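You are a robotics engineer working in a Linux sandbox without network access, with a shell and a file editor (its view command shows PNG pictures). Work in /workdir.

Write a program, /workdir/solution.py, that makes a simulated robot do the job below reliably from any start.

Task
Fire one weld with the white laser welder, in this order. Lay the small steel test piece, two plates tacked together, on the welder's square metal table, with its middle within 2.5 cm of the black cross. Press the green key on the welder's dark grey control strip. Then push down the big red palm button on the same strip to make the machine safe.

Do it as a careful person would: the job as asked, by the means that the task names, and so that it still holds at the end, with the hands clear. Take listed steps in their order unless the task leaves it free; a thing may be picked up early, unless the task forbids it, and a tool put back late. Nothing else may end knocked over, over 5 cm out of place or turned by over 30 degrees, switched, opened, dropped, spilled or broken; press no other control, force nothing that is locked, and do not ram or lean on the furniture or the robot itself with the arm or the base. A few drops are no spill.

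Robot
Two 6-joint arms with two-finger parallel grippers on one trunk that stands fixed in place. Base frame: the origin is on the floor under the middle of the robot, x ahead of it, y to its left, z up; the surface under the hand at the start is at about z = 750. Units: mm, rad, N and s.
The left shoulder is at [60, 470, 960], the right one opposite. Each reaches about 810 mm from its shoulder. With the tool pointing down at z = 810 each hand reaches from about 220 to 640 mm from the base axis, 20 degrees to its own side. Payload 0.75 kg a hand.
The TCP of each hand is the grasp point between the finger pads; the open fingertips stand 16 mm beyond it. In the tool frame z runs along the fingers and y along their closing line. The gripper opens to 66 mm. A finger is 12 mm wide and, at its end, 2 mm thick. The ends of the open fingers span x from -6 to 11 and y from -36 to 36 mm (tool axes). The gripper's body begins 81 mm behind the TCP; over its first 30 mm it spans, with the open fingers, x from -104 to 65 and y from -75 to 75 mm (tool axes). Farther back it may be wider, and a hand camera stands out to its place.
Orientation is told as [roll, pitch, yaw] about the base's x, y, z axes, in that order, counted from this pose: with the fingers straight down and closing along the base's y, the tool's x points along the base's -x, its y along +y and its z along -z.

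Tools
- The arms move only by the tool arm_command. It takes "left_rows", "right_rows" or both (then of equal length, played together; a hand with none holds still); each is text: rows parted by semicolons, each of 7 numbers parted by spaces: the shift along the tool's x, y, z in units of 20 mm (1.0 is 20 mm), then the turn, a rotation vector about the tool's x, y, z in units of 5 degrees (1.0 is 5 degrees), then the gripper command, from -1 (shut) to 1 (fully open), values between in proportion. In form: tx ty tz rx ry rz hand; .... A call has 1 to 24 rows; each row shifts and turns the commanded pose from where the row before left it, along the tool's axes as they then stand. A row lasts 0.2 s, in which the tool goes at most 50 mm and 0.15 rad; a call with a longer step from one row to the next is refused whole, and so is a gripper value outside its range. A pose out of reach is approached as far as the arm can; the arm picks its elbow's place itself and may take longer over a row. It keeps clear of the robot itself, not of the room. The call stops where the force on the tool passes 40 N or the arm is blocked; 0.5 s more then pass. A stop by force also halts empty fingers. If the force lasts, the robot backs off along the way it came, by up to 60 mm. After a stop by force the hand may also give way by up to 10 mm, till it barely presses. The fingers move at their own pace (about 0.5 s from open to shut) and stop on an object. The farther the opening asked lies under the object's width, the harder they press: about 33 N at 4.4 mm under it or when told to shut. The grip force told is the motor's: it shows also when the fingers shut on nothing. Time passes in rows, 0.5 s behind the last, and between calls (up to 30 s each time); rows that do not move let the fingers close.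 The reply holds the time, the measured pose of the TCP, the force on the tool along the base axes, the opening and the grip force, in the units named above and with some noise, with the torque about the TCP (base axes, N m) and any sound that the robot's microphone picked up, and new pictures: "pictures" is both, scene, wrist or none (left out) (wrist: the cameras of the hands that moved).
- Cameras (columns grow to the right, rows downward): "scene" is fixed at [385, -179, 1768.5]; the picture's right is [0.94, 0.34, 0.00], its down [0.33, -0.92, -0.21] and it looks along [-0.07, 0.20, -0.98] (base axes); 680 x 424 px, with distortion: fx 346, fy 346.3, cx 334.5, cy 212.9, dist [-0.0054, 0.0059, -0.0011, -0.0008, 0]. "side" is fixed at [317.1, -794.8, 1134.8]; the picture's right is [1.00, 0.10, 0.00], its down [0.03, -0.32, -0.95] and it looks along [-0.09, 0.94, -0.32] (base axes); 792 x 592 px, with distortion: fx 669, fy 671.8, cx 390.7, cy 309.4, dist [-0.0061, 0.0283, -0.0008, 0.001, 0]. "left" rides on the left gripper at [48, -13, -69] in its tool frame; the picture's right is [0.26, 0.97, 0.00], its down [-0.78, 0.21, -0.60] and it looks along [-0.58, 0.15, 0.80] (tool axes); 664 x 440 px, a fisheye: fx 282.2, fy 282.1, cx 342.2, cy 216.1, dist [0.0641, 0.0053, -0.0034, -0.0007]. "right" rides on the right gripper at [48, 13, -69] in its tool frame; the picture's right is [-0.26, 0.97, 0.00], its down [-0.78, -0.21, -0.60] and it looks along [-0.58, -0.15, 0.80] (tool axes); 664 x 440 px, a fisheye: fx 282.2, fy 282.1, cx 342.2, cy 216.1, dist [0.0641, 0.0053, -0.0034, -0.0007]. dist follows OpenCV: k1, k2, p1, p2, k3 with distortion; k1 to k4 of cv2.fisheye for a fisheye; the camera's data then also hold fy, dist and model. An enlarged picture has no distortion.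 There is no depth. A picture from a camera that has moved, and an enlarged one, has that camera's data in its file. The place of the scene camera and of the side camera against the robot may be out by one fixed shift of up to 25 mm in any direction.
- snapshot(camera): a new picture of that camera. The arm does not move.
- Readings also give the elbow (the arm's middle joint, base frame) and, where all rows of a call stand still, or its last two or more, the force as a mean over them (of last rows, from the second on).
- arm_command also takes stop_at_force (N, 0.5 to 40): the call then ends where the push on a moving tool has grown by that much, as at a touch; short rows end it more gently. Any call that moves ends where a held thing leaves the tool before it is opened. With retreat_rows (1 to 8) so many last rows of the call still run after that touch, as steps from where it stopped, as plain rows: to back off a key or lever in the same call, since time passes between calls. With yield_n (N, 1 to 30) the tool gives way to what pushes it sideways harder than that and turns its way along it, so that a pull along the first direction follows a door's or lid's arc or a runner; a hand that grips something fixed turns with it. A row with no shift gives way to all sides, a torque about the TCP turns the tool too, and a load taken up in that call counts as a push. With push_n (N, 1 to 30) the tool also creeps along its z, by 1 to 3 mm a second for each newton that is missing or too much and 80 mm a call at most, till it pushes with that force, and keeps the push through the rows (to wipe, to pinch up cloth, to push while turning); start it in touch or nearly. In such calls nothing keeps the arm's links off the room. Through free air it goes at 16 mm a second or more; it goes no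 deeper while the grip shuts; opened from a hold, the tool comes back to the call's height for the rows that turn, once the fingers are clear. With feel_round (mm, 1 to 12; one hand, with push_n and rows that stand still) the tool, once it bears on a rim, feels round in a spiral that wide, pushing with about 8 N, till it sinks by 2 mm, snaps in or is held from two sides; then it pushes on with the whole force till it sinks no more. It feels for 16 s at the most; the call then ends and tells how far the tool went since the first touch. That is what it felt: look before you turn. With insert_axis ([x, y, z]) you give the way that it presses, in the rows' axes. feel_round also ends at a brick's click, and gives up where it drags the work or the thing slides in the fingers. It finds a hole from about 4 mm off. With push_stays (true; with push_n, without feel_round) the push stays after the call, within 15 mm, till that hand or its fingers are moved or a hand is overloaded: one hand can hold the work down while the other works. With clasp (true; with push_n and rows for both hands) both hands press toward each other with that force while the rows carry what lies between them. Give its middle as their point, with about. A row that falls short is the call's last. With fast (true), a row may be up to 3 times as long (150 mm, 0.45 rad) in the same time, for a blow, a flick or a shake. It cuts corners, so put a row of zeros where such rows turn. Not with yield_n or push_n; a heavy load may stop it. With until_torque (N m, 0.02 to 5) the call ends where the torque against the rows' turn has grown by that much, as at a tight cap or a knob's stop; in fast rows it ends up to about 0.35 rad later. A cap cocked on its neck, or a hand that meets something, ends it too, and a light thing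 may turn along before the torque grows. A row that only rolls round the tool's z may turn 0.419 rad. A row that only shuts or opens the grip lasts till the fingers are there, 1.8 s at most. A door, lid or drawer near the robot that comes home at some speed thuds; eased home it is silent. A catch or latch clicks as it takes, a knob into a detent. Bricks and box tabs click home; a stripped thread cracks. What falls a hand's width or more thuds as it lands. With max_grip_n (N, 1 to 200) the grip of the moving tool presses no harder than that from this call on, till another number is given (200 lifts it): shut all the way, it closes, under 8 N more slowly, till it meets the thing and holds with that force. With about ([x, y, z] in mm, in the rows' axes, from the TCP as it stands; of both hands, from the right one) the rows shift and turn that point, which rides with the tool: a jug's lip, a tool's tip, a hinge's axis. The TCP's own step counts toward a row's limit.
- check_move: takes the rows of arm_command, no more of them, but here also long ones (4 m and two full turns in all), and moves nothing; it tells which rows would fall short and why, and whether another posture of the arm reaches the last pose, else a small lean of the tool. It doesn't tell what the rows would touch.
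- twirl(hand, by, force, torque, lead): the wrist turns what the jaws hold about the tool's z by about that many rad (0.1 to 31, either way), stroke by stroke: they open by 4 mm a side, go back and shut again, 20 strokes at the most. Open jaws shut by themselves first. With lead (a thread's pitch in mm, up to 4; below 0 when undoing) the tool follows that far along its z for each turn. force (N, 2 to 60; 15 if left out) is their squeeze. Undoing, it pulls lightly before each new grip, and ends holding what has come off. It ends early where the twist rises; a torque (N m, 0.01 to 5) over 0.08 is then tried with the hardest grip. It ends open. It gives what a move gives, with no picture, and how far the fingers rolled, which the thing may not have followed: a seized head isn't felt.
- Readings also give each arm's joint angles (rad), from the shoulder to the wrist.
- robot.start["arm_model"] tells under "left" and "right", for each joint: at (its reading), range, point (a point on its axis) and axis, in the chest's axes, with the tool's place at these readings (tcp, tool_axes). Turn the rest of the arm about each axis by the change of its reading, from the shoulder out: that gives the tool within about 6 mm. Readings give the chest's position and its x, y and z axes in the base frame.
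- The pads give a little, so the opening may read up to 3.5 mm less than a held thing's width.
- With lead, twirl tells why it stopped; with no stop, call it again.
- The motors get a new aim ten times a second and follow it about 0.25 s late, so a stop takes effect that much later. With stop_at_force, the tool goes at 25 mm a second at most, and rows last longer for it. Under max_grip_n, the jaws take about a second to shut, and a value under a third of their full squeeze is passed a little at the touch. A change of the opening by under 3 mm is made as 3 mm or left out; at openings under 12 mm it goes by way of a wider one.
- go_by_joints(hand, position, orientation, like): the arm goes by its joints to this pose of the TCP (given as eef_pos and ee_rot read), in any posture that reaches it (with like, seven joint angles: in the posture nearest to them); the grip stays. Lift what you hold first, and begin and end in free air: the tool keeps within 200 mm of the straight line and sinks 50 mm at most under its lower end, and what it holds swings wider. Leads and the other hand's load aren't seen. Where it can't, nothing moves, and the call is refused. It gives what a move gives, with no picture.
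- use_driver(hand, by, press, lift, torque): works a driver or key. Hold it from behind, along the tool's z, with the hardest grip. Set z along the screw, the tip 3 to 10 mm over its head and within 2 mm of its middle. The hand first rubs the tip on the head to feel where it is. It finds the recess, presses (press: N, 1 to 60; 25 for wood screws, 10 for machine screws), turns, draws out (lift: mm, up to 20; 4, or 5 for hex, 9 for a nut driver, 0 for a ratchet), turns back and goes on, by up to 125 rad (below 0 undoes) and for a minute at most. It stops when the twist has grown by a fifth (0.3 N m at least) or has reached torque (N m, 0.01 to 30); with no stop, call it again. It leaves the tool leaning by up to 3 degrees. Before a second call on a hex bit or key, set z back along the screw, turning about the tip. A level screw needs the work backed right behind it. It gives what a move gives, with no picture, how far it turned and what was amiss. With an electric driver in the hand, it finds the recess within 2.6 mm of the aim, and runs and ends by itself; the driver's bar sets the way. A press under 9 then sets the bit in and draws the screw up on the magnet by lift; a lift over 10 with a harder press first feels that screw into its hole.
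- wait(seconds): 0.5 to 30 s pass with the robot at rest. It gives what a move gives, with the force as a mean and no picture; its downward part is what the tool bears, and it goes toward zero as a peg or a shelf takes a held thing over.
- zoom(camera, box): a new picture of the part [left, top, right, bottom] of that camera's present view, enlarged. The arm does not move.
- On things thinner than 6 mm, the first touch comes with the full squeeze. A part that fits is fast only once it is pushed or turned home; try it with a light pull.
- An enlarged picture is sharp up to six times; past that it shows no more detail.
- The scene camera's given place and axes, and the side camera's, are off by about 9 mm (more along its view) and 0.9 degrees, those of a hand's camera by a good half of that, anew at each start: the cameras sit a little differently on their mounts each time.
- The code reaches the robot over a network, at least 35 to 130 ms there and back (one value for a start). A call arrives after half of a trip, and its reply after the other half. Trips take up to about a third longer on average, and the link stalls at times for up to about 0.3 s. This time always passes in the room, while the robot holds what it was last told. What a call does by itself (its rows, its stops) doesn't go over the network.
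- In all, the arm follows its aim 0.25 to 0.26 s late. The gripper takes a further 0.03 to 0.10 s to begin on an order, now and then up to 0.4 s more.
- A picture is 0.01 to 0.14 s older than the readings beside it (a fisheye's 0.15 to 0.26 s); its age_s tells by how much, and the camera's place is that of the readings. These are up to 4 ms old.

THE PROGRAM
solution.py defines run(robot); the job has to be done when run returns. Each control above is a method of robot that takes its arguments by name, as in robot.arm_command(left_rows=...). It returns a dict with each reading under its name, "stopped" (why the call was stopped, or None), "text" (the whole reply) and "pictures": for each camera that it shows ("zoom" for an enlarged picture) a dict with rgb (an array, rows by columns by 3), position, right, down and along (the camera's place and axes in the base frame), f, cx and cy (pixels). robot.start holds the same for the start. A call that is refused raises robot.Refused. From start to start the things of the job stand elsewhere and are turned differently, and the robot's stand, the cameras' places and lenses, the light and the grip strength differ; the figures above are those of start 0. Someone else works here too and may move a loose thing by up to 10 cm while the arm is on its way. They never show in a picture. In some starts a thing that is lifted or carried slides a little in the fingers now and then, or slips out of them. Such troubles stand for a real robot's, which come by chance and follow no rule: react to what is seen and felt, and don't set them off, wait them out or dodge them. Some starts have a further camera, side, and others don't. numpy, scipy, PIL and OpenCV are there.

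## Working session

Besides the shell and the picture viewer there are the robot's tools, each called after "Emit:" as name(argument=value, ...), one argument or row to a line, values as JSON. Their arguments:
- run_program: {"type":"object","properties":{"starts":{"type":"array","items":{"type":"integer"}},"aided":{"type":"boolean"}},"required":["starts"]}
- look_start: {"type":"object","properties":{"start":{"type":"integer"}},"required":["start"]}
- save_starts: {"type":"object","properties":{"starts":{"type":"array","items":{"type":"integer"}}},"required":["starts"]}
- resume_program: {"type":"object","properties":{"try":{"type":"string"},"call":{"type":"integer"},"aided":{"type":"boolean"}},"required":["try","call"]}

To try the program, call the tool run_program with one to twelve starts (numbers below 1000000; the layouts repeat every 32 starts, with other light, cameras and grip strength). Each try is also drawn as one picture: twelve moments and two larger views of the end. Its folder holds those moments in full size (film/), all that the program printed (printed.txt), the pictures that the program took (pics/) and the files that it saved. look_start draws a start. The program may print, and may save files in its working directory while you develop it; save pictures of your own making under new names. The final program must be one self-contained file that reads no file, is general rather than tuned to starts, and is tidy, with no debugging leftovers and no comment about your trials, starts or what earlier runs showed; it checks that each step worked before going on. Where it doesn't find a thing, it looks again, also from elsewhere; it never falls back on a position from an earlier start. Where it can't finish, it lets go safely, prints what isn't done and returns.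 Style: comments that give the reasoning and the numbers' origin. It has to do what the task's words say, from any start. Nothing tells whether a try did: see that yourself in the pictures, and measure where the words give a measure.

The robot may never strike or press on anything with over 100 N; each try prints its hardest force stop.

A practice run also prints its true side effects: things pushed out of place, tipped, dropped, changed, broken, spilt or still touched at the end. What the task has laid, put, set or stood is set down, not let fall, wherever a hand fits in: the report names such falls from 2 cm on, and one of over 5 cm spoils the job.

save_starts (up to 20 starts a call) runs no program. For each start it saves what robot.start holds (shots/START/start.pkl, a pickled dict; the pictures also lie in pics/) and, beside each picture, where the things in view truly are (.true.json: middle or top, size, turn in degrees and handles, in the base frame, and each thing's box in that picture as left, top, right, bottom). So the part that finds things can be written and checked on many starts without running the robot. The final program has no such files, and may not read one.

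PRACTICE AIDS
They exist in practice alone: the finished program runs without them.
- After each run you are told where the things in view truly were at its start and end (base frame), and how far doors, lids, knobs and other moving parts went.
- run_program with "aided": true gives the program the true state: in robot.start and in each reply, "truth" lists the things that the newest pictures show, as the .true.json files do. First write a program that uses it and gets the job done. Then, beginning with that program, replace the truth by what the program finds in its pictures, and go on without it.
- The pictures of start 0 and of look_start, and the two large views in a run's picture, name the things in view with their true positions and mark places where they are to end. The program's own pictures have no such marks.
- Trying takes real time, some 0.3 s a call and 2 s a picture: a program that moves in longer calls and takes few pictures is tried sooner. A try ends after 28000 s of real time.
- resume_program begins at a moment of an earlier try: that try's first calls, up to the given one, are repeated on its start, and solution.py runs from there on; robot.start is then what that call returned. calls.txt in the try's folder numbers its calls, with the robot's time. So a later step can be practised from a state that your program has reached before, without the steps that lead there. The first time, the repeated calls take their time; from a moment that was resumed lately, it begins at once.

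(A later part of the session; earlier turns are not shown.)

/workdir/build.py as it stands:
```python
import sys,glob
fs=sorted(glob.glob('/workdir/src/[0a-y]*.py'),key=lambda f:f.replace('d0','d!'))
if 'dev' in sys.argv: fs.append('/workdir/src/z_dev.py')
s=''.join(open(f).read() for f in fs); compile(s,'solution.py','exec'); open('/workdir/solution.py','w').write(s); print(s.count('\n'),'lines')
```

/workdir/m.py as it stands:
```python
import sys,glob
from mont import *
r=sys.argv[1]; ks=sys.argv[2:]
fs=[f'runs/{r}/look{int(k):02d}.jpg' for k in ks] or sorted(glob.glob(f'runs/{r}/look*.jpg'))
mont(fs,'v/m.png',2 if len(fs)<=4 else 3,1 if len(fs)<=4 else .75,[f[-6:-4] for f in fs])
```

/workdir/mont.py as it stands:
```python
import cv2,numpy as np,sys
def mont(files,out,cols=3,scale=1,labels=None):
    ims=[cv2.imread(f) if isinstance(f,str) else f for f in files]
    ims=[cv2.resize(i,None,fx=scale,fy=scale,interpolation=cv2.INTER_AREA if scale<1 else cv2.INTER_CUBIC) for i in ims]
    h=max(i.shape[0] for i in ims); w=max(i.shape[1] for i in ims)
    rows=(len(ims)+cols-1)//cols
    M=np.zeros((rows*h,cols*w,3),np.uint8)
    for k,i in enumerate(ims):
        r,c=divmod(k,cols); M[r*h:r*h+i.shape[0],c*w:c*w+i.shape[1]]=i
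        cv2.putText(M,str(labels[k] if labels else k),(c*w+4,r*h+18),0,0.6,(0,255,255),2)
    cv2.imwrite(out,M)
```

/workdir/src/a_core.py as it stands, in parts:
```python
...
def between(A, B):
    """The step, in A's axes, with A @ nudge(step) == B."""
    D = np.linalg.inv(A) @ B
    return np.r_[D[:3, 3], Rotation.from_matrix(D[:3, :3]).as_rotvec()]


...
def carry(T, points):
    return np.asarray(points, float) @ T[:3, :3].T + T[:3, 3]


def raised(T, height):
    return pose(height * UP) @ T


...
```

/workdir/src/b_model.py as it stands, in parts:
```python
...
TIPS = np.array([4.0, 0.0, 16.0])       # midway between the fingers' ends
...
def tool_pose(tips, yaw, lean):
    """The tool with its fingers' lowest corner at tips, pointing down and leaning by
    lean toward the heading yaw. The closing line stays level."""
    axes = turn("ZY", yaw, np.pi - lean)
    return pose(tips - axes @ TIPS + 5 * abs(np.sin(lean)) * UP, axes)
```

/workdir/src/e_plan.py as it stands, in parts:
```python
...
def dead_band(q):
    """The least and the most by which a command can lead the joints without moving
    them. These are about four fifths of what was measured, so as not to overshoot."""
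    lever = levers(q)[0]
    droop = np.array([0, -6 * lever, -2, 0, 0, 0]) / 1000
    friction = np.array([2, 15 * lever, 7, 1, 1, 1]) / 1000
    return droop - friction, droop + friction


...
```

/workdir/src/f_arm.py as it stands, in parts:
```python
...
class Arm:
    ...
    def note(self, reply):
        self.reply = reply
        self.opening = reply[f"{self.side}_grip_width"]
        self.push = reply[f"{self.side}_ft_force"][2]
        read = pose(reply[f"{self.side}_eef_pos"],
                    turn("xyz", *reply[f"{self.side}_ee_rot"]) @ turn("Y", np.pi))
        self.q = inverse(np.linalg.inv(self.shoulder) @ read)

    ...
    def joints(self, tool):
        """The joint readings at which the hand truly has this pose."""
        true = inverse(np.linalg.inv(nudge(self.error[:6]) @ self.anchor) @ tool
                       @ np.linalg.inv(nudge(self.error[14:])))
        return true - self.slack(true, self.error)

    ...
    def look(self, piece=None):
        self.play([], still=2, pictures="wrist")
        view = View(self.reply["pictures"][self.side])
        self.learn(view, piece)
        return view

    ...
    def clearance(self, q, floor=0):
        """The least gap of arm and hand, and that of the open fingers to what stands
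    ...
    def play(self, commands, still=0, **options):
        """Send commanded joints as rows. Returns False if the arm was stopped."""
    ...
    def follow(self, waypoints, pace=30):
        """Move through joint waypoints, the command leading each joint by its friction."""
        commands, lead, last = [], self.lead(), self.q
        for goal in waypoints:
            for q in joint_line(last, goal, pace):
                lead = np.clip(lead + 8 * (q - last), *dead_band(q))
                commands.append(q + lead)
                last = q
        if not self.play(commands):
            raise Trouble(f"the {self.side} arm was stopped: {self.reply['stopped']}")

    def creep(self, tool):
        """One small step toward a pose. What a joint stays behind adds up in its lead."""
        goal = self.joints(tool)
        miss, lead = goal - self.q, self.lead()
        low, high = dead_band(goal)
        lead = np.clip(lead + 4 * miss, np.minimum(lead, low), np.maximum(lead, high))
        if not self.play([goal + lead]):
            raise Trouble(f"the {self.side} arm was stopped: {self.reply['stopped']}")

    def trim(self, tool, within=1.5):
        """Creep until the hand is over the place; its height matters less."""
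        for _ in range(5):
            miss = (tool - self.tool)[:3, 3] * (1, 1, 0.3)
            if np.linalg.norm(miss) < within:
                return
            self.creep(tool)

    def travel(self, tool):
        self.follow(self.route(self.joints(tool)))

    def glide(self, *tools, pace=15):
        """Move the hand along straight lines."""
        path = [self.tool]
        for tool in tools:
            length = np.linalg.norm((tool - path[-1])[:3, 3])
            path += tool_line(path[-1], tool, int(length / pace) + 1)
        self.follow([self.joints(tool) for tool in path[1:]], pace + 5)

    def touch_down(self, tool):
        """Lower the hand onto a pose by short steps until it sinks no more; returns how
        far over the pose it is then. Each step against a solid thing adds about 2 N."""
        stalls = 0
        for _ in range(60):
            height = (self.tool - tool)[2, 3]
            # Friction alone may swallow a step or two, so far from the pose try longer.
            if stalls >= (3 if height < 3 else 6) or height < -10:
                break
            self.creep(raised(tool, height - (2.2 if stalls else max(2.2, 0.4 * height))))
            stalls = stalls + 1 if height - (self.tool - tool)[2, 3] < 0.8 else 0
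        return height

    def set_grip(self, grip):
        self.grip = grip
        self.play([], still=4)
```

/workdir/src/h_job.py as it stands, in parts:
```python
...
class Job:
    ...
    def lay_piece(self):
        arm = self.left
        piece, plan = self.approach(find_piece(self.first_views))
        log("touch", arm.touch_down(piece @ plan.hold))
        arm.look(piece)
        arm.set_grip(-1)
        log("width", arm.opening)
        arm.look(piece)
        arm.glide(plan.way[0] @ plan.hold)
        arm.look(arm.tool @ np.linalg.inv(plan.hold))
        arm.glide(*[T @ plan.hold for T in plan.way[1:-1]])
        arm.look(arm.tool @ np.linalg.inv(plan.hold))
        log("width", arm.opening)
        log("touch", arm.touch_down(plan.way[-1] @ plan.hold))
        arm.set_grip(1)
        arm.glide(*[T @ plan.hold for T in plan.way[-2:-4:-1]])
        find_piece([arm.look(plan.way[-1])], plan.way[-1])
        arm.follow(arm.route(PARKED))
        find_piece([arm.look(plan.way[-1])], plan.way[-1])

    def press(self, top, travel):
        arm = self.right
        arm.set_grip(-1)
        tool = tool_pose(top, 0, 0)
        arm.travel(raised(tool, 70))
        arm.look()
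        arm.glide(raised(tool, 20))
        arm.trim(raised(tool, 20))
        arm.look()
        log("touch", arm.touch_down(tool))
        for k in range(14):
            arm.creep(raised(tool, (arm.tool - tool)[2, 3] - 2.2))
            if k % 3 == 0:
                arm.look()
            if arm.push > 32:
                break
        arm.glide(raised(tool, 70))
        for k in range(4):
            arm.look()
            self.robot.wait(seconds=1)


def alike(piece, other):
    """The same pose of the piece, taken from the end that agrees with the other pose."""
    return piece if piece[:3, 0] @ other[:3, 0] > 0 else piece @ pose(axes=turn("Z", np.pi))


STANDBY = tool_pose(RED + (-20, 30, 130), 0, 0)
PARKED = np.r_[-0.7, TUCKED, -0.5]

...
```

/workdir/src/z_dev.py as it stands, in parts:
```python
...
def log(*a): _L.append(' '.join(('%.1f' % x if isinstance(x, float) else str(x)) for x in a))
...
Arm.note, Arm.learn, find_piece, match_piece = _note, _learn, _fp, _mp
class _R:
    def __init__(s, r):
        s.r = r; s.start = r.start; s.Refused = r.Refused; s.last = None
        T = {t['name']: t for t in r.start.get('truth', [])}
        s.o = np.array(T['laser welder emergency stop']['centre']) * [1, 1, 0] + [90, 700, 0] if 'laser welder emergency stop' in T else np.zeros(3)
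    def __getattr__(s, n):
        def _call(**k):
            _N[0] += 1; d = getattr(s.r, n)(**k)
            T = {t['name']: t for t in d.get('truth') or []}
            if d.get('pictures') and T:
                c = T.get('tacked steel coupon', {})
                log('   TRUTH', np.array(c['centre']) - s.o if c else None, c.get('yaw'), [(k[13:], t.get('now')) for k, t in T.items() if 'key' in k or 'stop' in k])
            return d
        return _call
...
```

```bash
cd /workdir && grep -v "^  File\|^    [a-z]\|^ *~" runs/007_start9/log.txt | sed -n '15,200p' | cut -c1-170 | sed 's/creep<touch_down/td/; s/  */ /g'; python3 m.py 007_start9 4 5 6 8 9 10 11 12 13
```

```text
 PIECE (([ 89.4, -328. , 750. ]), 90.0)
4 t 17.7 l take_command<follow tips [ -70.9 -295.9 984.6] lead [ 0 -6 0 0 -1 0] F [-1.5, 2.0, 1.8] w 66.0 
5 t 21.4 l follow<travel tips [ 86.3 -325.4 800.8] lead [ 4 -6 -10 -12 -4 9] F [-15.7, 11.4, 4.2] w 66.0 
 TRUTH [ 89. -329. 754.] -90.0 [('weld key', -0.0), ('emergency stop', 0.0)]
6 t 22.4 l look<approach tips [ 86.2 -325.1 799.9] lead [ 3 -8 -9 -9 -6 6] F [-20.5, 14.6, 4.3] w 66.0 
 LOOK 4 True 128 0.99 [-1.1 -5.6 -0.4] [ 1.4 0.2 -0. ] tips [ 84.7 -330.7 799.5]
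 match 4 0.67 (([ 90.6, -328.7, 750. ]), 88.2)
 PIECE (([ 90.6, -328.7, 750. ]), 88.2)
7 t 25.3 l follow<travel tips [ 85.8 -324.6 764.4] lead [ 2 -9 4 -7 -12 4] F [-0.1, -0.3, 4.5] w 66.0 
 TRUTH [ 89. -329. 754.] -90.0 [('weld key', -0.0), ('emergency stop', 0.0)]
8 t 26.3 l look<approach tips [ 85.3 -324.1 762.6] lead [ 1 -10 1 -6 -10 1] F [-3.8, 2.3, 4.0] w 66.0 
 LOOK 5 True 61 0.92 [-0.2 0. 0. ] [ 0. -0. 0.] tips [ 85.1 -324.1 762.6]
 match 5 0.44 (([ 89.4, -328.6, 750. ]), 88.2)
 match 5 0.43 (([ 89.2, -328.6, 750. ]), 87.9)
 PIECE (([ 89.2, -328.6, 750. ]), 87.9)
9 t 28.6 l creep<trim tips [ 87.8 -326.3 762. ] lead [ -4 -37 1 -3 -6 2] F [17.8, -10.5, -3.3] w 66.0 
10 t 29.4 l creep<trim tips [ 86.3 -326.8 761.8] lead [ -3 -50 -11 -1 0 2] F [-4.4, 3.7, -7.0] w 66.0 
11 t 30.1 l creep<trim tips [ 88.3 -328.5 769. ] lead [ -1 -53 -10 -1 -3 -4] F [17.2, -12.2, -7.9] w 66.0 
12 t 30.9 l td tips [ 89.8 -329.4 763.3] lead [ 2 -3 -10 -2 1 -1] F [-0.8, 0.8, 4.3] w 66.0 
13 t 31.6 l td tips [ 87.4 -327.6 754. ] lead [ 2 4 -12 0 -1 -8] F [-10.2, 7.0, 9.8] w 65.8 
14 t 32.4 l td tips [ 88. -328.1 754. ] lead [ 0 15 -14 3 -11 0] F [-23.8, 16.3, 16.0] w 64.9 
15 t 33.1 l td tips [ 91.2 -328.9 754. ] lead [ -4 17 -12 8 -8 3] F [-10.7, 10.7, 14.8] w 66.0 
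16 t 33.9 l td tips [ 91.3 -328.8 753.9] lead [-7 18 -3 12 3 5] F [11.8, -3.5, 14.8] w 66.0 
touch 1.2
 TRUTH [ 89. -329. 754.] -90.0 [('weld key', -0.0), ('emergency stop', 0.0)]
17 t 34.8 l look<lay_piece tips [ 91.3 -328.8 753.9] lead [-7 18 -3 12 3 5] F [12.2, -4.2, 14.5] w 66.0 
 LOOK 6 True 48 0.96 [-0.3 0.1 -0. ] [-0. 0. -0.] tips [ 91. -328.8 753.9]
18 t 36.9 l set_grip<lay_piece tips [ 89.3 -329.3 753.7] lead [-4 19 -4 11 1 1] F [1.8, 2.4, 15.8] w 49.7 
width 49.7
 TRUTH [ 90. -329. 754.] -91.0 [('weld key', -0.0), ('emergency stop', 0.0)]
19 t 37.9 l look<lay_piece tips [ 89.3 -329.3 753.7] lead [-4 19 -4 11 1 1] F [2.6, 2.1, 14.4] w 49.7 
 LOOK 7 True 54 0.91 [-0.1 0.1 0.1] [-0. -0. -0.] tips [ 89.2 -329.2 753.7]
20 t 39.5 l follow<glide tips [ 83.3 -322.8 755.4] lead [ -2 -56 -2 -4 3 -5] F [24.3, -15.8, -10.2] w 49.7 
 TRUTH [ 84. -323. 755.] -89.0 [('weld key', -0.0), ('emergency stop', 0.0)]
21 t 40.4 l look<lay_piece tips [ 83.1 -322.7 755.4] lead [ -1 -56 -2 -5 2 -3] F [23.1, -15.5, -10.4] w 49.7 
 LOOK 8 True 52 1.00 [-0.1 0.1 -0.3] [-0. 0. 0.1] tips [ 83. -322.7 755. ]
22 t 46.4 l follow<glide tips [ -23.9 -127.2 804.7] lead [ 321 -118 149 -171 -47 154] F [13.0, -6.5, -9.8] w 49.7 
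23 t 49.5 l follow<glide tips [ -4.2 1.1 812.4] lead [ 1 -2 -22 36 7 -36] F [-12.3, -0.3, 2.3] w 49.7 
 TRUTH [ 1. 2. 814.] -38.0 [('weld key', -0.0), ('emergency stop', 0.0)]
24 t 50.5 l look<lay_piece tips [ -3.7 1.8 812. ] lead [ -1 -5 -14 -8 1 5] F [-12.6, 0.5, 0.9] w 49.7 
 LOOK 9 False 0 0.00 [0. 0. 0.] [-0. -0. -0.] tips [ -3.7 1.8 812. ]
width 49.7
25 t 51.8 l td tips [ -2.3 0.6 800. ] lead [ -2 -4 -6 -32 -3 28] F [-8.1, 2.4, 3.3] w 49.7 
26 t 52.7 l td tips [ -1.9 0.1 792.5] lead [-3 -6 1 1 -3 -7] F [0.6, 0.9, 1.4] w 49.7 
27 t 53.5 l td tips [ 0.3 -0.7 792.1] lead [ -2 11 -9 13 -3 -11] F [-11.2, 4.5, 14.6] w 49.7 
28 t 54.2 l td tips [ 0.7 -0.9 792. ] lead [ 2 16 -11 31 -6 -28] F [-15.8, 0.0, 14.4] w 49.7 
29 t 55.0 l td tips [ 1. -0.8 791.9] lead [ 1 21 -11 40 -10 -39] F [-16.8, 1.7, 21.5] w 49.7 
touch -0.8
30 t 56.5 l set_grip<lay_piece tips [ 4.6 4.9 792.2] lead [-8 20 -2 2 1 12] F [-12.0, 6.3, 15.1] w 65.3 
31 t 58.7 l follow<glide tips [-52.2 0.6 810.7] lead [ -4 -34 5 20 -1 -22] F [13.1, 0.0, -5.9] w 65.8 
 TRUTH [ 6. -1. 794.] -39.0 [('weld key', -0.0), ('emergency stop', 0.0)]
32 t 59.6 l look<lay_piece tips [-53.2 0.8 810.4] lead [ -5 -34 2 26 -3 -29] F [13.6, 0.1, -5.6] w 65.8 
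 LOOK 10 True 88 0.57 [5. 2.4 1.8] [ 0. -0.2 -0.3] tips [-48.2 3.1 812.2]
 match 10 0.40 (([ 6.3, 0. , 790. ]), 141.4)
 match 10 0.38 (([ 6.3, 0. , 790. ]), 141.4)
 PIECE (([ 6.3, 0. , 790. ]), 141.4)
33 t 66.7 l follow<lay_piece tips [-208.5 3.3 932. ] lead [-10 -20 -17 10 10 -13] F [2.6, 0.6, -9.4] w 65.8 
 TRUTH [ 6. -1. 794.] -39.0 [('weld key', -0.0), ('emergency stop', 0.0)]
34 t 67.6 l look<lay_piece tips [-208.5 3.8 932.4] lead [-11 -18 -16 9 7 -14] F [3.1, -0.5, -9.6] w 65.8 
 LOOK 11 False 0 0.00 [0. 0. 0.] [-0. 0. 0.] tips [-208.5 3.8 932.4]
 match 11 0.56 (([ 7.4, 0.7, 790. ]), 138.6)
 PIECE (([ 7.4, 0.7, 790. ]), 138.6)
35 t 71.4 r set_grip<press tips [-118.5 -670.4 912.9] lead [ -1 -25 1 1 -3 0] F [12.1, 8.6, 1.4] w 0.0 
36 t 74.4 r follow<travel tips [ -92.1 -423.1 823.4] lead [ 3 -1 -17 -1 1 4] F [-10.8, -15.3, 0.1] w 0.0 
 TRUTH [ 6. -1. 794.] -39.0 [('weld key', -0.0), ('emergency stop', 0.0)]
37 t 75.3 r look<press tips [ -91.9 -422.3 822.9] lead [ 2 -4 -13 -1 0 4] F [-10.7, -17.3, 0.0] w 0.0 
 LOOK 12 True 250 0.97 [ 4. -1.3 1.5] [0.2 0. 0. ] tips [ -87.9 -423.6 824.3]
38 t 76.9 r follow<glide tips [ -92.2 -423.8 774.1] lead [ 2 -3 4 3 -10 -1] F [2.8, 4.2, 4.8] w 0.0 
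39 t 77.7 r creep<trim tips [ -92.2 -422.2 773.1] lead [ 1 -33 -3 0 -6 -1] F [7.6, 10.0, -4.5] w 0.0 
40 t 78.4 r creep<trim tips [ -92.2 -422.4 773.5] lead [ 1 -46 -10 -3 0 3] F [2.8, 4.5, -7.7] w 0.0 
41 t 79.2 r creep<trim tips [ -90.2 -421.3 779.7] lead [ 1 -45 -13 -1 -3 6] F [2.8, 4.2, -6.5] w 0.0 
 TRUTH [ 6. -1. 794.] -39.0 [('weld key', -0.0), ('emergency stop', 0.0)]
42 t 80.1 r look<press tips [ -90.1 -421.2 780.1] lead [ 1 -45 -12 -1 -4 6] F [2.5, 3.3, -6.6] w 0.0 
 LOOK 13 True 178 0.98 [-0.2 -0.1 -0.3] [-0.1 0. -0. ] tips [ -90.3 -421.3 779.8]
43 t 81.3 r td tips [ -90.6 -421.3 767.7] lead [ 2 1 -13 1 -2 3] F [-4.1, -7.4, 3.9] w 0.0 
44 t 82.0 r td tips [ -90.8 -421.8 760.5] lead [ 3 -1 -7 2 -5 -1] F [-3.0, -4.1, 6.0] w 0.0 
45 t 82.8 r td tips [ -90.2 -420.7 756.7] lead [ 3 5 6 4 -7 -3] F [3.5, 2.1, 11.5] w 0.0 heard: click
46 t 83.5 r td tips [ -90.1 -420.7 756.6] lead [ 3 12 7 6 -16 -6] F [6.2, 6.5, 18.8] w 0.0 
47 t 84.3 r td tips [ -90. -420.6 756.5] lead [ 5 17 6 2 -20 -2] F [0.5, -1.9, 22.3] w 0.0 
48 t 85.0 r td tips [ -90. -420.6 756.5] lead [ 7 23 -2 -5 -25 6] F [-5.1, -9.5, 22.7] w 0.0 
touch -3.5
49 t 85.8 r creep<press tips [ -89.8 -420.6 756.4] lead [ 5 28 -10 4 -29 0] F [-8.7, -16.0, 28.5] w 0.0 
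 TRUTH [ 6. -1. 794.] -39.0 [('weld key', 4.0), ('emergency stop', 0.0)]
50 t 86.7 r look<press tips [ -89.8 -420.6 756.4] lead [ 5 28 -10 4 -29 0] F [-8.6, -16.0, 28.2] w 0.0 
 LOOK 14 True 124 1.00 [-0.1 -0.4 0.2] [0.1 0.2 0.1] tips [ -89.9 -421. 756.6]
51 t 88.4 r creep<press tips [ -89. -420.7 757. ] lead [ 2 33 -10 6 -34 2] F [1.8, 2.3, 1.7] w 0.2 stops so far: 1, the hardest at 40 N|stopped in row 1 (right ha
Traceback (most recent call last):
<run_path>.Trouble: the right arm was stopped: stopped in row 1 (right hand): the force on the tool passed its limit at 40 N (the readings are from after the stop); the c
```

View /workdir/v/m.png

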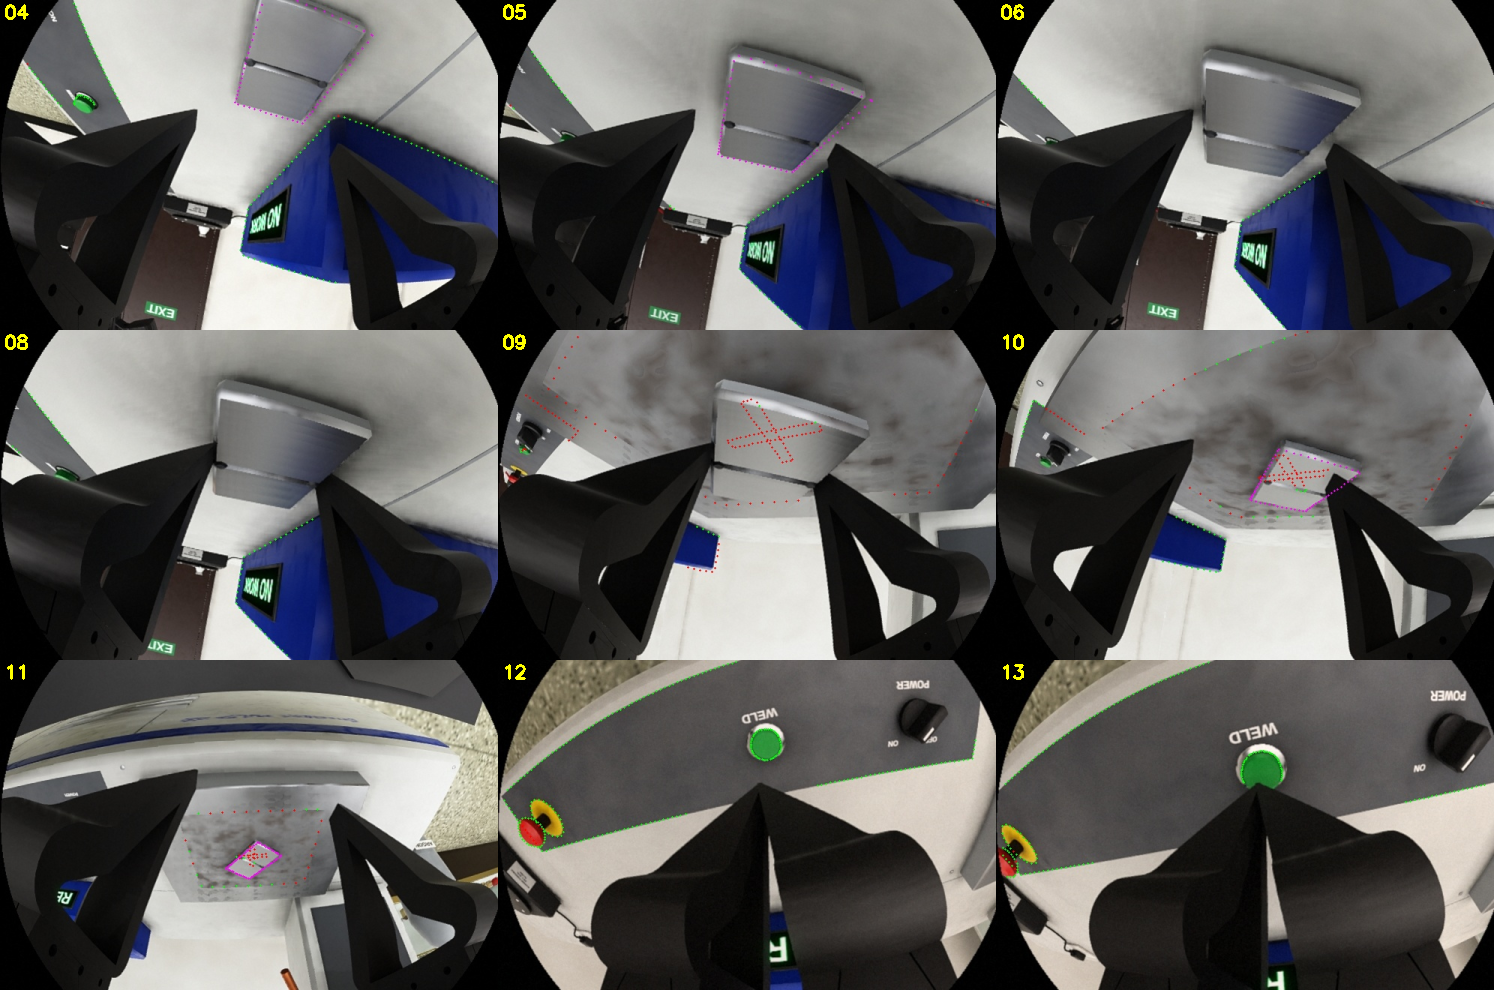

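```bash
cd /workdir && export OMP_NUM_THREADS=1 && python3 - <<'E'
s=open('src/e_plan.py').read()
s=s.replace("[0, -6 * lever, -2, 0, 0, 0]","[0, -22 * lever, -5, 0, 0, 0]").replace("[2, 15 * lever, 7, 1, 1, 1]","[2, 17 * lever, 7, 1, 1, 1]")
open('src/e_plan.py','w').write(s)
s=open('src/f_arm.py').read()
s=s.replace("if not self.play(commands):","if not self.play(commands, still=2):").replace("self.play([goal + lead]):","self.play([goal + lead], still=1):")
s=s.replace('''            self.creep(raised(tool, height - (2.2 if stalls else max(2.2, 0.4 * height))))
''','''            # In touch, steering sideways would only wind the arm up.
            self.creep(raised(self.tool, -2.2) if stalls or height < 2.5
                       else raised(tool, height - max(2.2, 0.35 * height)))
''')
open('src/f_arm.py','w').write(s)
s=open('src/h_job.py').read()
a=s.index('        log("touch", arm.touch_down(tool))'); b=s.index('def alike')
s=s[:a]+'''        for k in range(30):
            height = (arm.tool - tool)[2, 3]
            arm.creep(raised(arm.tool, -2.2) if height < 2.5 else raised(tool, height - max(2.2, 0.35 * height)))
            if arm.push > 28 or "click" in arm.reply["text"]:
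                break
        log(list(arm.reply))
        log(self.robot.snapshot(camera="side")["clock"])
        arm.glide(raised(tool, 70))
        for k in range(6 if travel == 4 else 1):
            log(self.robot.snapshot(camera="side")["clock"])
            arm.note(self.robot.wait(seconds=1.5))
        arm.look()
        arm.travel(WATCH)
        arm.look()


'''+s[b:]
s=s.replace("PARKED =","WATCH = tool_pose(np.array([-30, -480, 940]), 1.3, 0)\nPARKED =")
s=s.replace('''        arm.set_grip(-1)
        tool =''','''        arm.set_grip(-1)
        arm.travel(WATCH)
        arm.look()
        tool =''')
s=s.replace('''        arm.glide(plan.way[0] @ plan.hold)
''','''        arm.glide(plan.way[0] @ plan.hold)
        arm.trim(plan.way[0] @ plan.hold, 2.5)
''')
open('src/h_job.py','w').write(s)
E
python3 build.py dev
```

```text
1014 lines
```

Emit:
run_program(
  starts=[7,11,0],
  aided=true,
)

```text
start 7: the program ran to its end; ended at 102 s after 54 calls; force stops 0; side effects: welder weld is still touched; picture: runs/008_start7/film.png
truly, at the start (base frame, mm): tacked steel coupon middle [456.0, 132.0, 754.0], turned -90.0 degrees; laser welder table top [470.0, 350.0, 790.0], turned -90.0 degrees; laser welder weld key middle [380.0, -70.0, 756.0], slid to -0.0 (shut 0.0, open 4.0); laser welder emergency stop middle [380.0, -350.0, 774.0], slid to 0.0 (shut 0.0, open 8.0); laser welder main switch middle [380.0, 50.0, 761.0], turned to 90.0 degrees (shut 0.0, open 90.0)
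truly, at the end (base frame, mm): tacked steel coupon middle [473.0, 349.0, 794.0], turned -59.0 degrees; laser welder table top [470.0, 350.0, 790.0], turned -90.0 degrees; laser welder weld key middle [380.0, -70.0, 752.0], slid to 3.9 (shut 0.0, open 4.0); laser welder emergency stop middle [380.0, -350.0, 774.0], slid to 0.0 (shut 0.0, open 8.0); laser welder main switch middle [380.0, 50.0, 761.0], turned to 90.0 degrees (shut 0.0, open 90.0)
truly, parts that move: laser welder weld key slides from 0 (shut) to 4 (open) mm: -0 at the start, -0 to 3.9 on the way, 3.9 at the end; laser welder emergency stop slides from 0 (shut) to 8 (open) mm: 0 at the start, 0 to 0 on the way, 0 at the end; laser welder main switch turns from 0 (shut) to 90 (open) degrees: 90 at the start, 90 to 90 on the way, 90 at the end; scanner turntable power switch turns from 0 (shut) to 50 (open) degrees: -0 at the start, -0 to -0 on the way, -0 at the end
EXC KeyError('clock')

start 11: the program ran to its end; ended at 58 s after 26 calls; force stops 0; side effects: none; picture: runs/008_start11/film.png
truly, at the start (base frame, mm): tacked steel coupon middle [470.0, -57.0, 754.0], turned -90.0 degrees; laser welder table top [370.0, 300.0, 790.0], turned -90.0 degrees; laser welder weld key middle [280.0, -120.0, 756.0], slid to -0.0 (shut 0.0, open 4.0); laser welder emergency stop middle [280.0, -400.0, 774.0], slid to 0.0 (shut 0.0, open 8.0); laser welder argon valve middle [650.0, 880.0, 1050.0], turned to 90.0 degrees (shut 0.0, open 90.0); laser welder main switch middle [280.0, 0.0, 761.0], turned to 90.0 degrees (shut 0.0, open 90.0)
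truly, at the end (base frame, mm): tacked steel coupon middle [436.0, -48.0, 754.0], turned -90.0 degrees; laser welder table top [370.0, 300.0, 790.0], turned -90.0 degrees; laser welder weld key middle [280.0, -120.0, 756.0], slid to -0.0 (shut 0.0, open 4.0); laser welder emergency stop middle [280.0, -400.0, 774.0], slid to 0.0 (shut 0.0, open 8.0); laser welder main switch middle [280.0, 0.0, 761.0], turned to 90.0 degrees (shut 0.0, open 90.0); scanner turntable power switch middle [237.0, -692.0, 742.0], turned to -0.0 degrees (shut 0.0, open 50.0); scanner turntable platter middle [370.0, -780.0, 782.0], turned to 0.0 degrees (shut 0.0, open 360.0)
truly, parts that move: laser welder weld key slides from 0 (shut) to 4 (open) mm: -0 at the start, -0 to -0 on the way, -0 at the end; laser welder emergency stop slides from 0 (shut) to 8 (open) mm: 0 at the start, 0 to 0 on the way, 0 at the end; laser welder argon valve turns from 0 (shut) to 90 (open) degrees: 90 at the start, 90 to 90 on the way, 90 at the end; laser welder main switch turns from 0 (shut) to 90 (open) degrees: 90 at the start, 90 to 90 on the way, 90 at the end; scanner turntable power switch turns from 0 (shut) to 50 (open) degrees: -0 at the start, -0 to -0 on the way, -0 at the end; scanner turntable platter turns from 0 (shut) to 360 (open) degrees: 0 at the start, 0 to 0 on the way, 0 at the end
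EXC Trouble('the left arm was stopped: stopped in row 8 (left hand): the held thing left the tool; the commanded pose is now the measured one')

start 0: the program ran to its end; ended at 130 s after 62 calls; force stops 0; side effects: welder weld is still touched; picture: runs/008_start0/film.png
truly, at the start (base frame, mm): tacked steel coupon middle [447.0, 22.0, 754.0], turned -90.0 degrees; laser welder table top [470.0, 350.0, 790.0], turned -90.0 degrees; laser welder weld key middle [380.0, -70.0, 756.0], slid to -0.0 (shut 0.0, open 4.0); laser welder emergency stop middle [380.0, -350.0, 774.0], slid to 0.0 (shut 0.0, open 8.0); laser welder main switch middle [380.0, 50.0, 761.0], turned to 90.0 degrees (shut 0.0, open 90.0)
truly, at the end (base frame, mm): tacked steel coupon middle [475.0, 351.0, 794.0], turned -62.0 degrees; laser welder table top [470.0, 350.0, 790.0], turned -90.0 degrees; laser welder weld key middle [380.0, -70.0, 752.0], slid to 3.6 (shut 0.0, open 4.0); laser welder emergency stop middle [380.0, -350.0, 774.0], slid to 0.0 (shut 0.0, open 8.0); laser welder main switch middle [380.0, 50.0, 761.0], turned to 90.0 degrees (shut 0.0, open 90.0)
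truly, parts that move: laser welder weld key slides from 0 (shut) to 4 (open) mm: -0 at the start, -0 to 3.6 on the way, 3.6 at the end; laser welder emergency stop slides from 0 (shut) to 8 (open) mm: 0 at the start, 0 to 0 on the way, 0 at the end; laser welder main switch turns from 0 (shut) to 90 (open) degrees: 90 at the start, 90 to 90 on the way, 90 at the end; scanner turntable power switch turns from 0 (shut) to 50 (open) degrees: -0 at the start, -0 to -0 on the way, -0 at the end; scanner turntable platter turns from 0 (shut) to 360 (open) degrees: 0 at the start, 0 to 0 on the way, 0 at the end
EXC KeyError('clock')
```

```bash
cd /workdir && cat > lg.sh <<'E'
#!/bin/bash
# lg.sh run from to
grep -v "^  File\|^    [a-z_]\|^ *~\|^ *\^" runs/$1/log.txt | sed -n "${2:-1},${3:-999}p" | sed "s/creep<touch_down/td/; s/\[('weld key', /key /; s/), ('emergency stop', / red /; s/follow<//; s/creep<//; s/  */ /g; s/\[ /[/g; s/tips //" | grep -v " look<" | cut -c1-150
E
chmod +x lg.sh; ./lg.sh 008_start11 8 70; echo; ./lg.sh 008_start7 | grep "TRUTH\|PIECE" | head -14;  ./lg.sh 008_start0 | tail -12;  python3 m.py 008_start11 4 5 6 7 8
```

```text
3 t 0.0 l __init__<__init__ [48. 463.5 986. ] lead [0 0 0 0 0 0] F [-1.2, -1.3, -0.8] w 66.0 
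 LOOK 2 False 0 0.00 [0. 0. 0.] [0. -0. 0.] [48. 463.5 986. ]
 match scene 0.69 (([101. , -356.7, 750. ]), 90.0)
 PIECE (([101. , -356.7, 750. ]), 90.0)
4 t 15.7 l take_command<follow [48.2 463.8 984.1] lead [0 -3 -2 0 3 0] F [0.3, 1.7, 4.9] w 66.0 
5 t 21.0 l travel [-60.8 185.8 973.6] lead [-1199 1747 -1786 180 164 -1808] F [-8.9, -3.6, -6.0] w 66.0 
6 t 26.4 l travel [-202.9 -274.8 880.9] lead [370 565 -773 -18 -177 -189] F [-5.3, 13.1, 0.7] w 66.0 
7 t 29.3 l travel [101.2 -337.2 810.9] lead [1 -7 -13 -5 -3 -2] F [-10.7, 10.4, 2.5] w 66.0 
 TRUTH [100. -357. 754.] -90.0 key -0.0 red 0.0)]
 LOOK 4 True 132 1.00 [6.2 -4.5 14.6] [2.8 5.6 -6.6] [108.8 -342.7 826.7]
 match 4 0.81 (([100.6, -356.5, 750. ]), 90.0)
 PIECE (([100.6, -356.5, 750. ]), 90.0)
9 t 34.8 l travel [101.3 -338.5 775.1] lead [-2 -14 -4 -4 1 9] F [-12.6, 13.7, 3.8] w 66.0 
 TRUTH [100. -357. 754.] -90.0 key -0.0 red 0.0)]
 LOOK 5 True 125 0.98 [0.4 -1.9 0.1] [0.2 0. 0.1] [101.7 -340.4 775.2]
 match 5 0.77 (([100.4, -356.4, 750. ]), 89.8)
 PIECE (([100.4, -356.4, 750. ]), 89.8)
11 t 39.0 l trim [100.1 -337.6 768.6] lead [2 -15 -3 -4 3 3] F [-2.4, 1.7, 3.1] w 66.0 
12 t 40.0 l td [100.8 -337.7 761.4] lead [1 -12 -3 -9 -8 3] F [-21.6, 19.6, 5.0] w 66.0 
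13 t 41.0 l td [100.6 -338.7 756.5] lead [-2 -11 4 -6 -6 0] F [5.4, -4.6, 5.0] w 66.0 
14 t 41.9 l td [101. -338.8 756.2] lead [-3 -2 0 -1 -2 -3] F [2.8, -0.8, 9.6] w 65.6 
15 t 42.9 l td [101.4 -339.3 756.2] lead [-2 0 1 -4 -7 7] F [-23.5, 23.7, 11.5] w 65.3 
16 t 43.8 l td [102.9 -340.2 756.1] lead [-3 -3 9 -5 -12 8] F [-20.6, 22.0, 12.5] w 66.0 
17 t 44.8 l td [103.2 -340.3 756. ] lead [-4 -3 12 -7 -21 7] F [-9.5, 10.8, 13.4] w 66.0 
18 t 45.8 l td [103.7 -340.5 756. ] lead [-5 3 2 -2 -17 1] F [6.8, -2.0, 14.1] w 66.0 
19 t 46.7 l td [104. -341.3 756.6] lead [-5 6 -2 0 -18 -2] F [-10.3, 13.8, 14.5] w 66.0 
touch 3.7
 TRUTH [100. -357. 754.] -90.0 key -0.0 red 0.0)]
 LOOK 6 True 92 0.96 [0.1 -0.3 -0.1] [0.1 0. -0. ] [104.3 -341.7 756.4]
21 t 49.8 l set_grip<lay_piece [103.3 -345.1 756.3] lead [0 5 -3 5 -5 4] F [5.6, -4.5, 11.1] w 49.6 
width 49.6
 TRUTH [103. -359. 754.] -89.0 key -0.0 red 0.0)]
 LOOK 7 True 97 0.96 [0. 0. -0.] [0. 0. -0.] [103.4 -345.1 756.3]
23 t 52.8 l glide [99.2 -335.1 764.8] lead [1 -65 0 -4 2 -1] F [23.8, -23.9, -12.3] w 49.6 
24 t 53.7 l trim [100.5 -337.1 774.7] lead [-3 -68 -11 -5 -1 -4] F [-0.5, 1.0, -11.3] w 49.6 
 TRUTH [100. -351. 773.] -90.0 key -0.0 red 0.0)]
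 LOOK 8 True 124 0.98 [-0.4 0.1 0.2] [-0. -0. -0.] [100.1 -337.1 775. ]
26 t 58.0 l glide [25.1 -336.6 772.7] lead [629 -757 1209 -565 -280 741] F [-1.5, 1.6, 0.5] w 0.0 stopped in row 8 (left hand): the held thing left th
Traceback (most recent call last):
<run_path>.Trouble: the left arm was stopped: stopped in row 8 (left hand): the held thing left the tool; the commanded pose is now the measured one


 TRUTH [-14. -218. 754.] -90.0 key -0.0 red 0.0)]
 PIECE (([-14. , -217.3, 750. ]), 90.7)
 TRUTH [-14. -218. 754.] -90.0 key -0.0 red 0.0)]
 PIECE (([-14.4, -217.3, 750. ]), 90.0)
 TRUTH [-14. -218. 754.] -90.0 key -0.0 red 0.0)]
 PIECE (([-14.4, -217.3, 750. ]), 90.0)
 TRUTH [-14. -218. 754.] -90.0 key -0.0 red 0.0)]
 TRUTH [-15. -218. 754.] -90.0 key -0.0 red 0.0)]
 TRUTH [-13. -219. 780.] -89.0 key -0.0 red 0.0)]
 TRUTH [-3. 0. 814.] -60.0 key -0.0 red 0.0)]
 TRUTH [3. -1. 794.] -59.0 key -0.0 red 0.0)]
 PIECE None
 TRUTH [3. -1. 794.] -59.0 key -0.0 red 0.0)]
 PIECE (([3., 0., 790.]), 120.7)
 LOOK 17 True 207 0.96 [-0.4 -0.2 -0.3] [-0. -0. -0.1] [-90.7 -420.5 778.7]
56 t 124.9 r press [-89.4 -419.9 772. ] lead [-1 -5 -9 2 -6 2] F [-8.1, -9.3, 4.1] w 0.0 
57 t 125.8 r press [-89.8 -420.5 767. ] lead [2 -7 -10 4 -8 5] F [-8.8, -12.7, 3.6] w 0.0 
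58 t 126.8 r press [-90.2 -418.6 764. ] lead [0 -7 0 4 -4 -4] F [1.3, 1.1, 3.7] w 0.0 
59 t 127.8 r press [-91.1 -419.2 761.1] lead [-3 -7 3 -2 -4 1] F [-0.7, -0.6, 4.0] w 0.0 
60 t 128.7 r press [-90.8 -419.5 759.8] lead [-2 -3 2 -2 -5 1] F [-0.3, 0.8, 5.3] w 0.0 
61 t 129.7 r press [-90.7 -419.3 757.4] lead [-2 -4 4 -2 -6 1] F [0.1, 0.5, 7.0] w 0.0 heard: click
['stopped', 'text', 'clock', 'left_eef_pos', 'left_ee_rot', 'left_ft_force', 'left_torque', 'left_grip_width', 'left_grip_force', 'left_joint angles',
 TRUTH [5. 1. 794.] -62.0 key 3.6 red 0.0)]
Traceback (most recent call last):
KeyError: 'clock'
```

View /workdir/v/m.png

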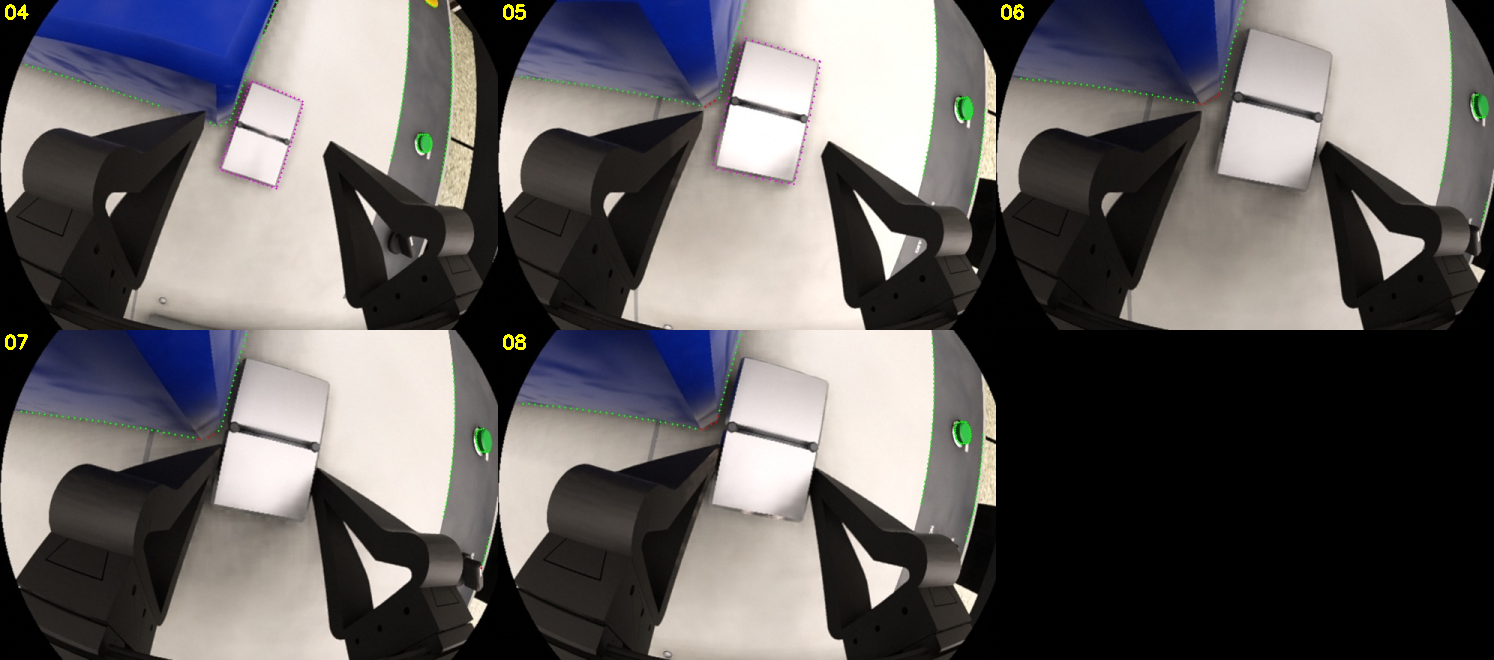

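```bash
cd /workdir && export OMP_NUM_THREADS=1 && python3 - <<'E'
s=open('src/h_job.py').read()
s=s.replace('log(self.robot.snapshot(camera="side")["clock"])','self.robot.snapshot(camera="side")').replace("log(list(arm.reply))","log(list(arm.reply)[16:], arm.reply.get('heard'))")
open('src/h_job.py','w').write(s)
s=open('src/z_dev.py').read()
s=s.replace("class _R:","""_pm0 = plan_move
def plan_move(arm, piece, *a):
    p = _pm0(arm, piece, *a)
    if p is None: log('   PLAN none'); return p
    G = piece @ p.hold; q = arm.joints(G)
    log('   PLAN lean', np.degrees(np.arcsin(-G[2, 0])), 'z', G[:3, 2], 'off', carry(p.hold, TIPS)[0], 'spin', np.degrees(between(piece, p.way[-1])[5]), 'via', (p.way[2] - p.way[0])[:2, 3], 'el %.2f' % q[2], np.round(arm.clearance(q, piece[2, 3])))
    return p
class _R:""")
open('src/z_dev.py','w').write(s)
E
python3 build.py dev
```

```text
1021 lines
```

Emit:
run_program(
  starts=[7,11],
  aided=true,
)

```text
start 7: the program ran to its end; ended at 157 s after 90 calls; force stops 0; side effects: none; picture: runs/009_start7/film.png
truly, at the start (base frame, mm): tacked steel coupon middle [456.0, 132.0, 754.0], turned -90.0 degrees; laser welder table top [470.0, 350.0, 790.0], turned -90.0 degrees; laser welder weld key middle [380.0, -70.0, 756.0], slid to -0.0 (shut 0.0, open 4.0); laser welder emergency stop middle [380.0, -350.0, 774.0], slid to 0.0 (shut 0.0, open 8.0); laser welder main switch middle [380.0, 50.0, 761.0], turned to 90.0 degrees (shut 0.0, open 90.0)
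truly, at the end (base frame, mm): tacked steel coupon middle [471.0, 350.0, 794.0], turned -59.0 degrees; laser welder table top [470.0, 350.0, 790.0], turned -90.0 degrees; laser welder weld key middle [380.0, -70.0, 756.0], slid to -0.0 (shut 0.0, open 4.0); laser welder emergency stop middle [380.0, -350.0, 766.0], slid to 8.0 (shut 0.0, open 8.0); scanner turntable power switch middle [337.0, -642.0, 742.0], turned to -0.0 degrees (shut 0.0, open 50.0); laser welder main switch middle [380.0, 50.0, 761.0], turned to 90.0 degrees (shut 0.0, open 90.0); scanner turntable platter middle [470.0, -730.0, 782.0], turned to 0.0 degrees (shut 0.0, open 360.0)
truly, parts that move: laser welder weld key slides from 0 (shut) to 4 (open) mm: -0 at the start, -0 to 3.3 on the way, -0 at the end; laser welder emergency stop slides from 0 (shut) to 8 (open) mm: 0 at the start, 0 to 8 on the way, 8 at the end; laser welder main switch turns from 0 (shut) to 90 (open) degrees: 90 at the start, 90 to 90 on the way, 90 at the end; scanner turntable power switch turns from 0 (shut) to 50 (open) degrees: -0 at the start, -0 to -0 on the way, -0 at the end; scanner turntable platter turns from 0 (shut) to 360 (open) degrees: 0 at the start, 0 to 0 on the way, 0 at the end

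start 11: the program ran to its end; ended at 177 s after 98 calls; force stops 0; side effects: none; picture: runs/009_start11/film.png
truly, at the start (base frame, mm): tacked steel coupon middle [470.0, -57.0, 754.0], turned -90.0 degrees; laser welder table top [370.0, 300.0, 790.0], turned -90.0 degrees; laser welder weld key middle [280.0, -120.0, 756.0], slid to -0.0 (shut 0.0, open 4.0); laser welder emergency stop middle [280.0, -400.0, 774.0], slid to 0.0 (shut 0.0, open 8.0); laser welder argon valve middle [650.0, 880.0, 1050.0], turned to 90.0 degrees (shut 0.0, open 90.0); laser welder main switch middle [280.0, 0.0, 761.0], turned to 90.0 degrees (shut 0.0, open 90.0)
truly, at the end (base frame, mm): tacked steel coupon middle [370.0, 303.0, 794.0], turned -60.0 degrees; laser welder table top [370.0, 300.0, 790.0], turned -90.0 degrees; laser welder weld key middle [280.0, -120.0, 756.0], slid to -0.0 (shut 0.0, open 4.0); laser welder emergency stop middle [280.0, -400.0, 766.0], slid to 8.0 (shut 0.0, open 8.0); scanner turntable power switch middle [237.0, -692.0, 742.0], turned to -0.0 degrees (shut 0.0, open 50.0); laser welder main switch middle [280.0, 0.0, 761.0], turned to 90.0 degrees (shut 0.0, open 90.0); scanner turntable platter middle [370.0, -780.0, 782.0], turned to 0.0 degrees (shut 0.0, open 360.0)
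truly, parts that move: laser welder weld key slides from 0 (shut) to 4 (open) mm: -0 at the start, -0 to 3.2 on the way, -0 at the end; laser welder emergency stop slides from 0 (shut) to 8 (open) mm: 0 at the start, 0 to 8 on the way, 8 at the end; laser welder argon valve turns from 0 (shut) to 90 (open) degrees: 90 at the start, 90 to 90 on the way, 90 at the end; laser welder main switch turns from 0 (shut) to 90 (open) degrees: 90 at the start, 90 to 90 on the way, 90 at the end; scanner turntable power switch turns from 0 (shut) to 50 (open) degrees: -0 at the start, -0 to -0 on the way, -0 at the end; scanner turntable platter turns from 0 (shut) to 360 (open) degrees: 0 at the start, 0 to 0 on the way, 0 at the end
```

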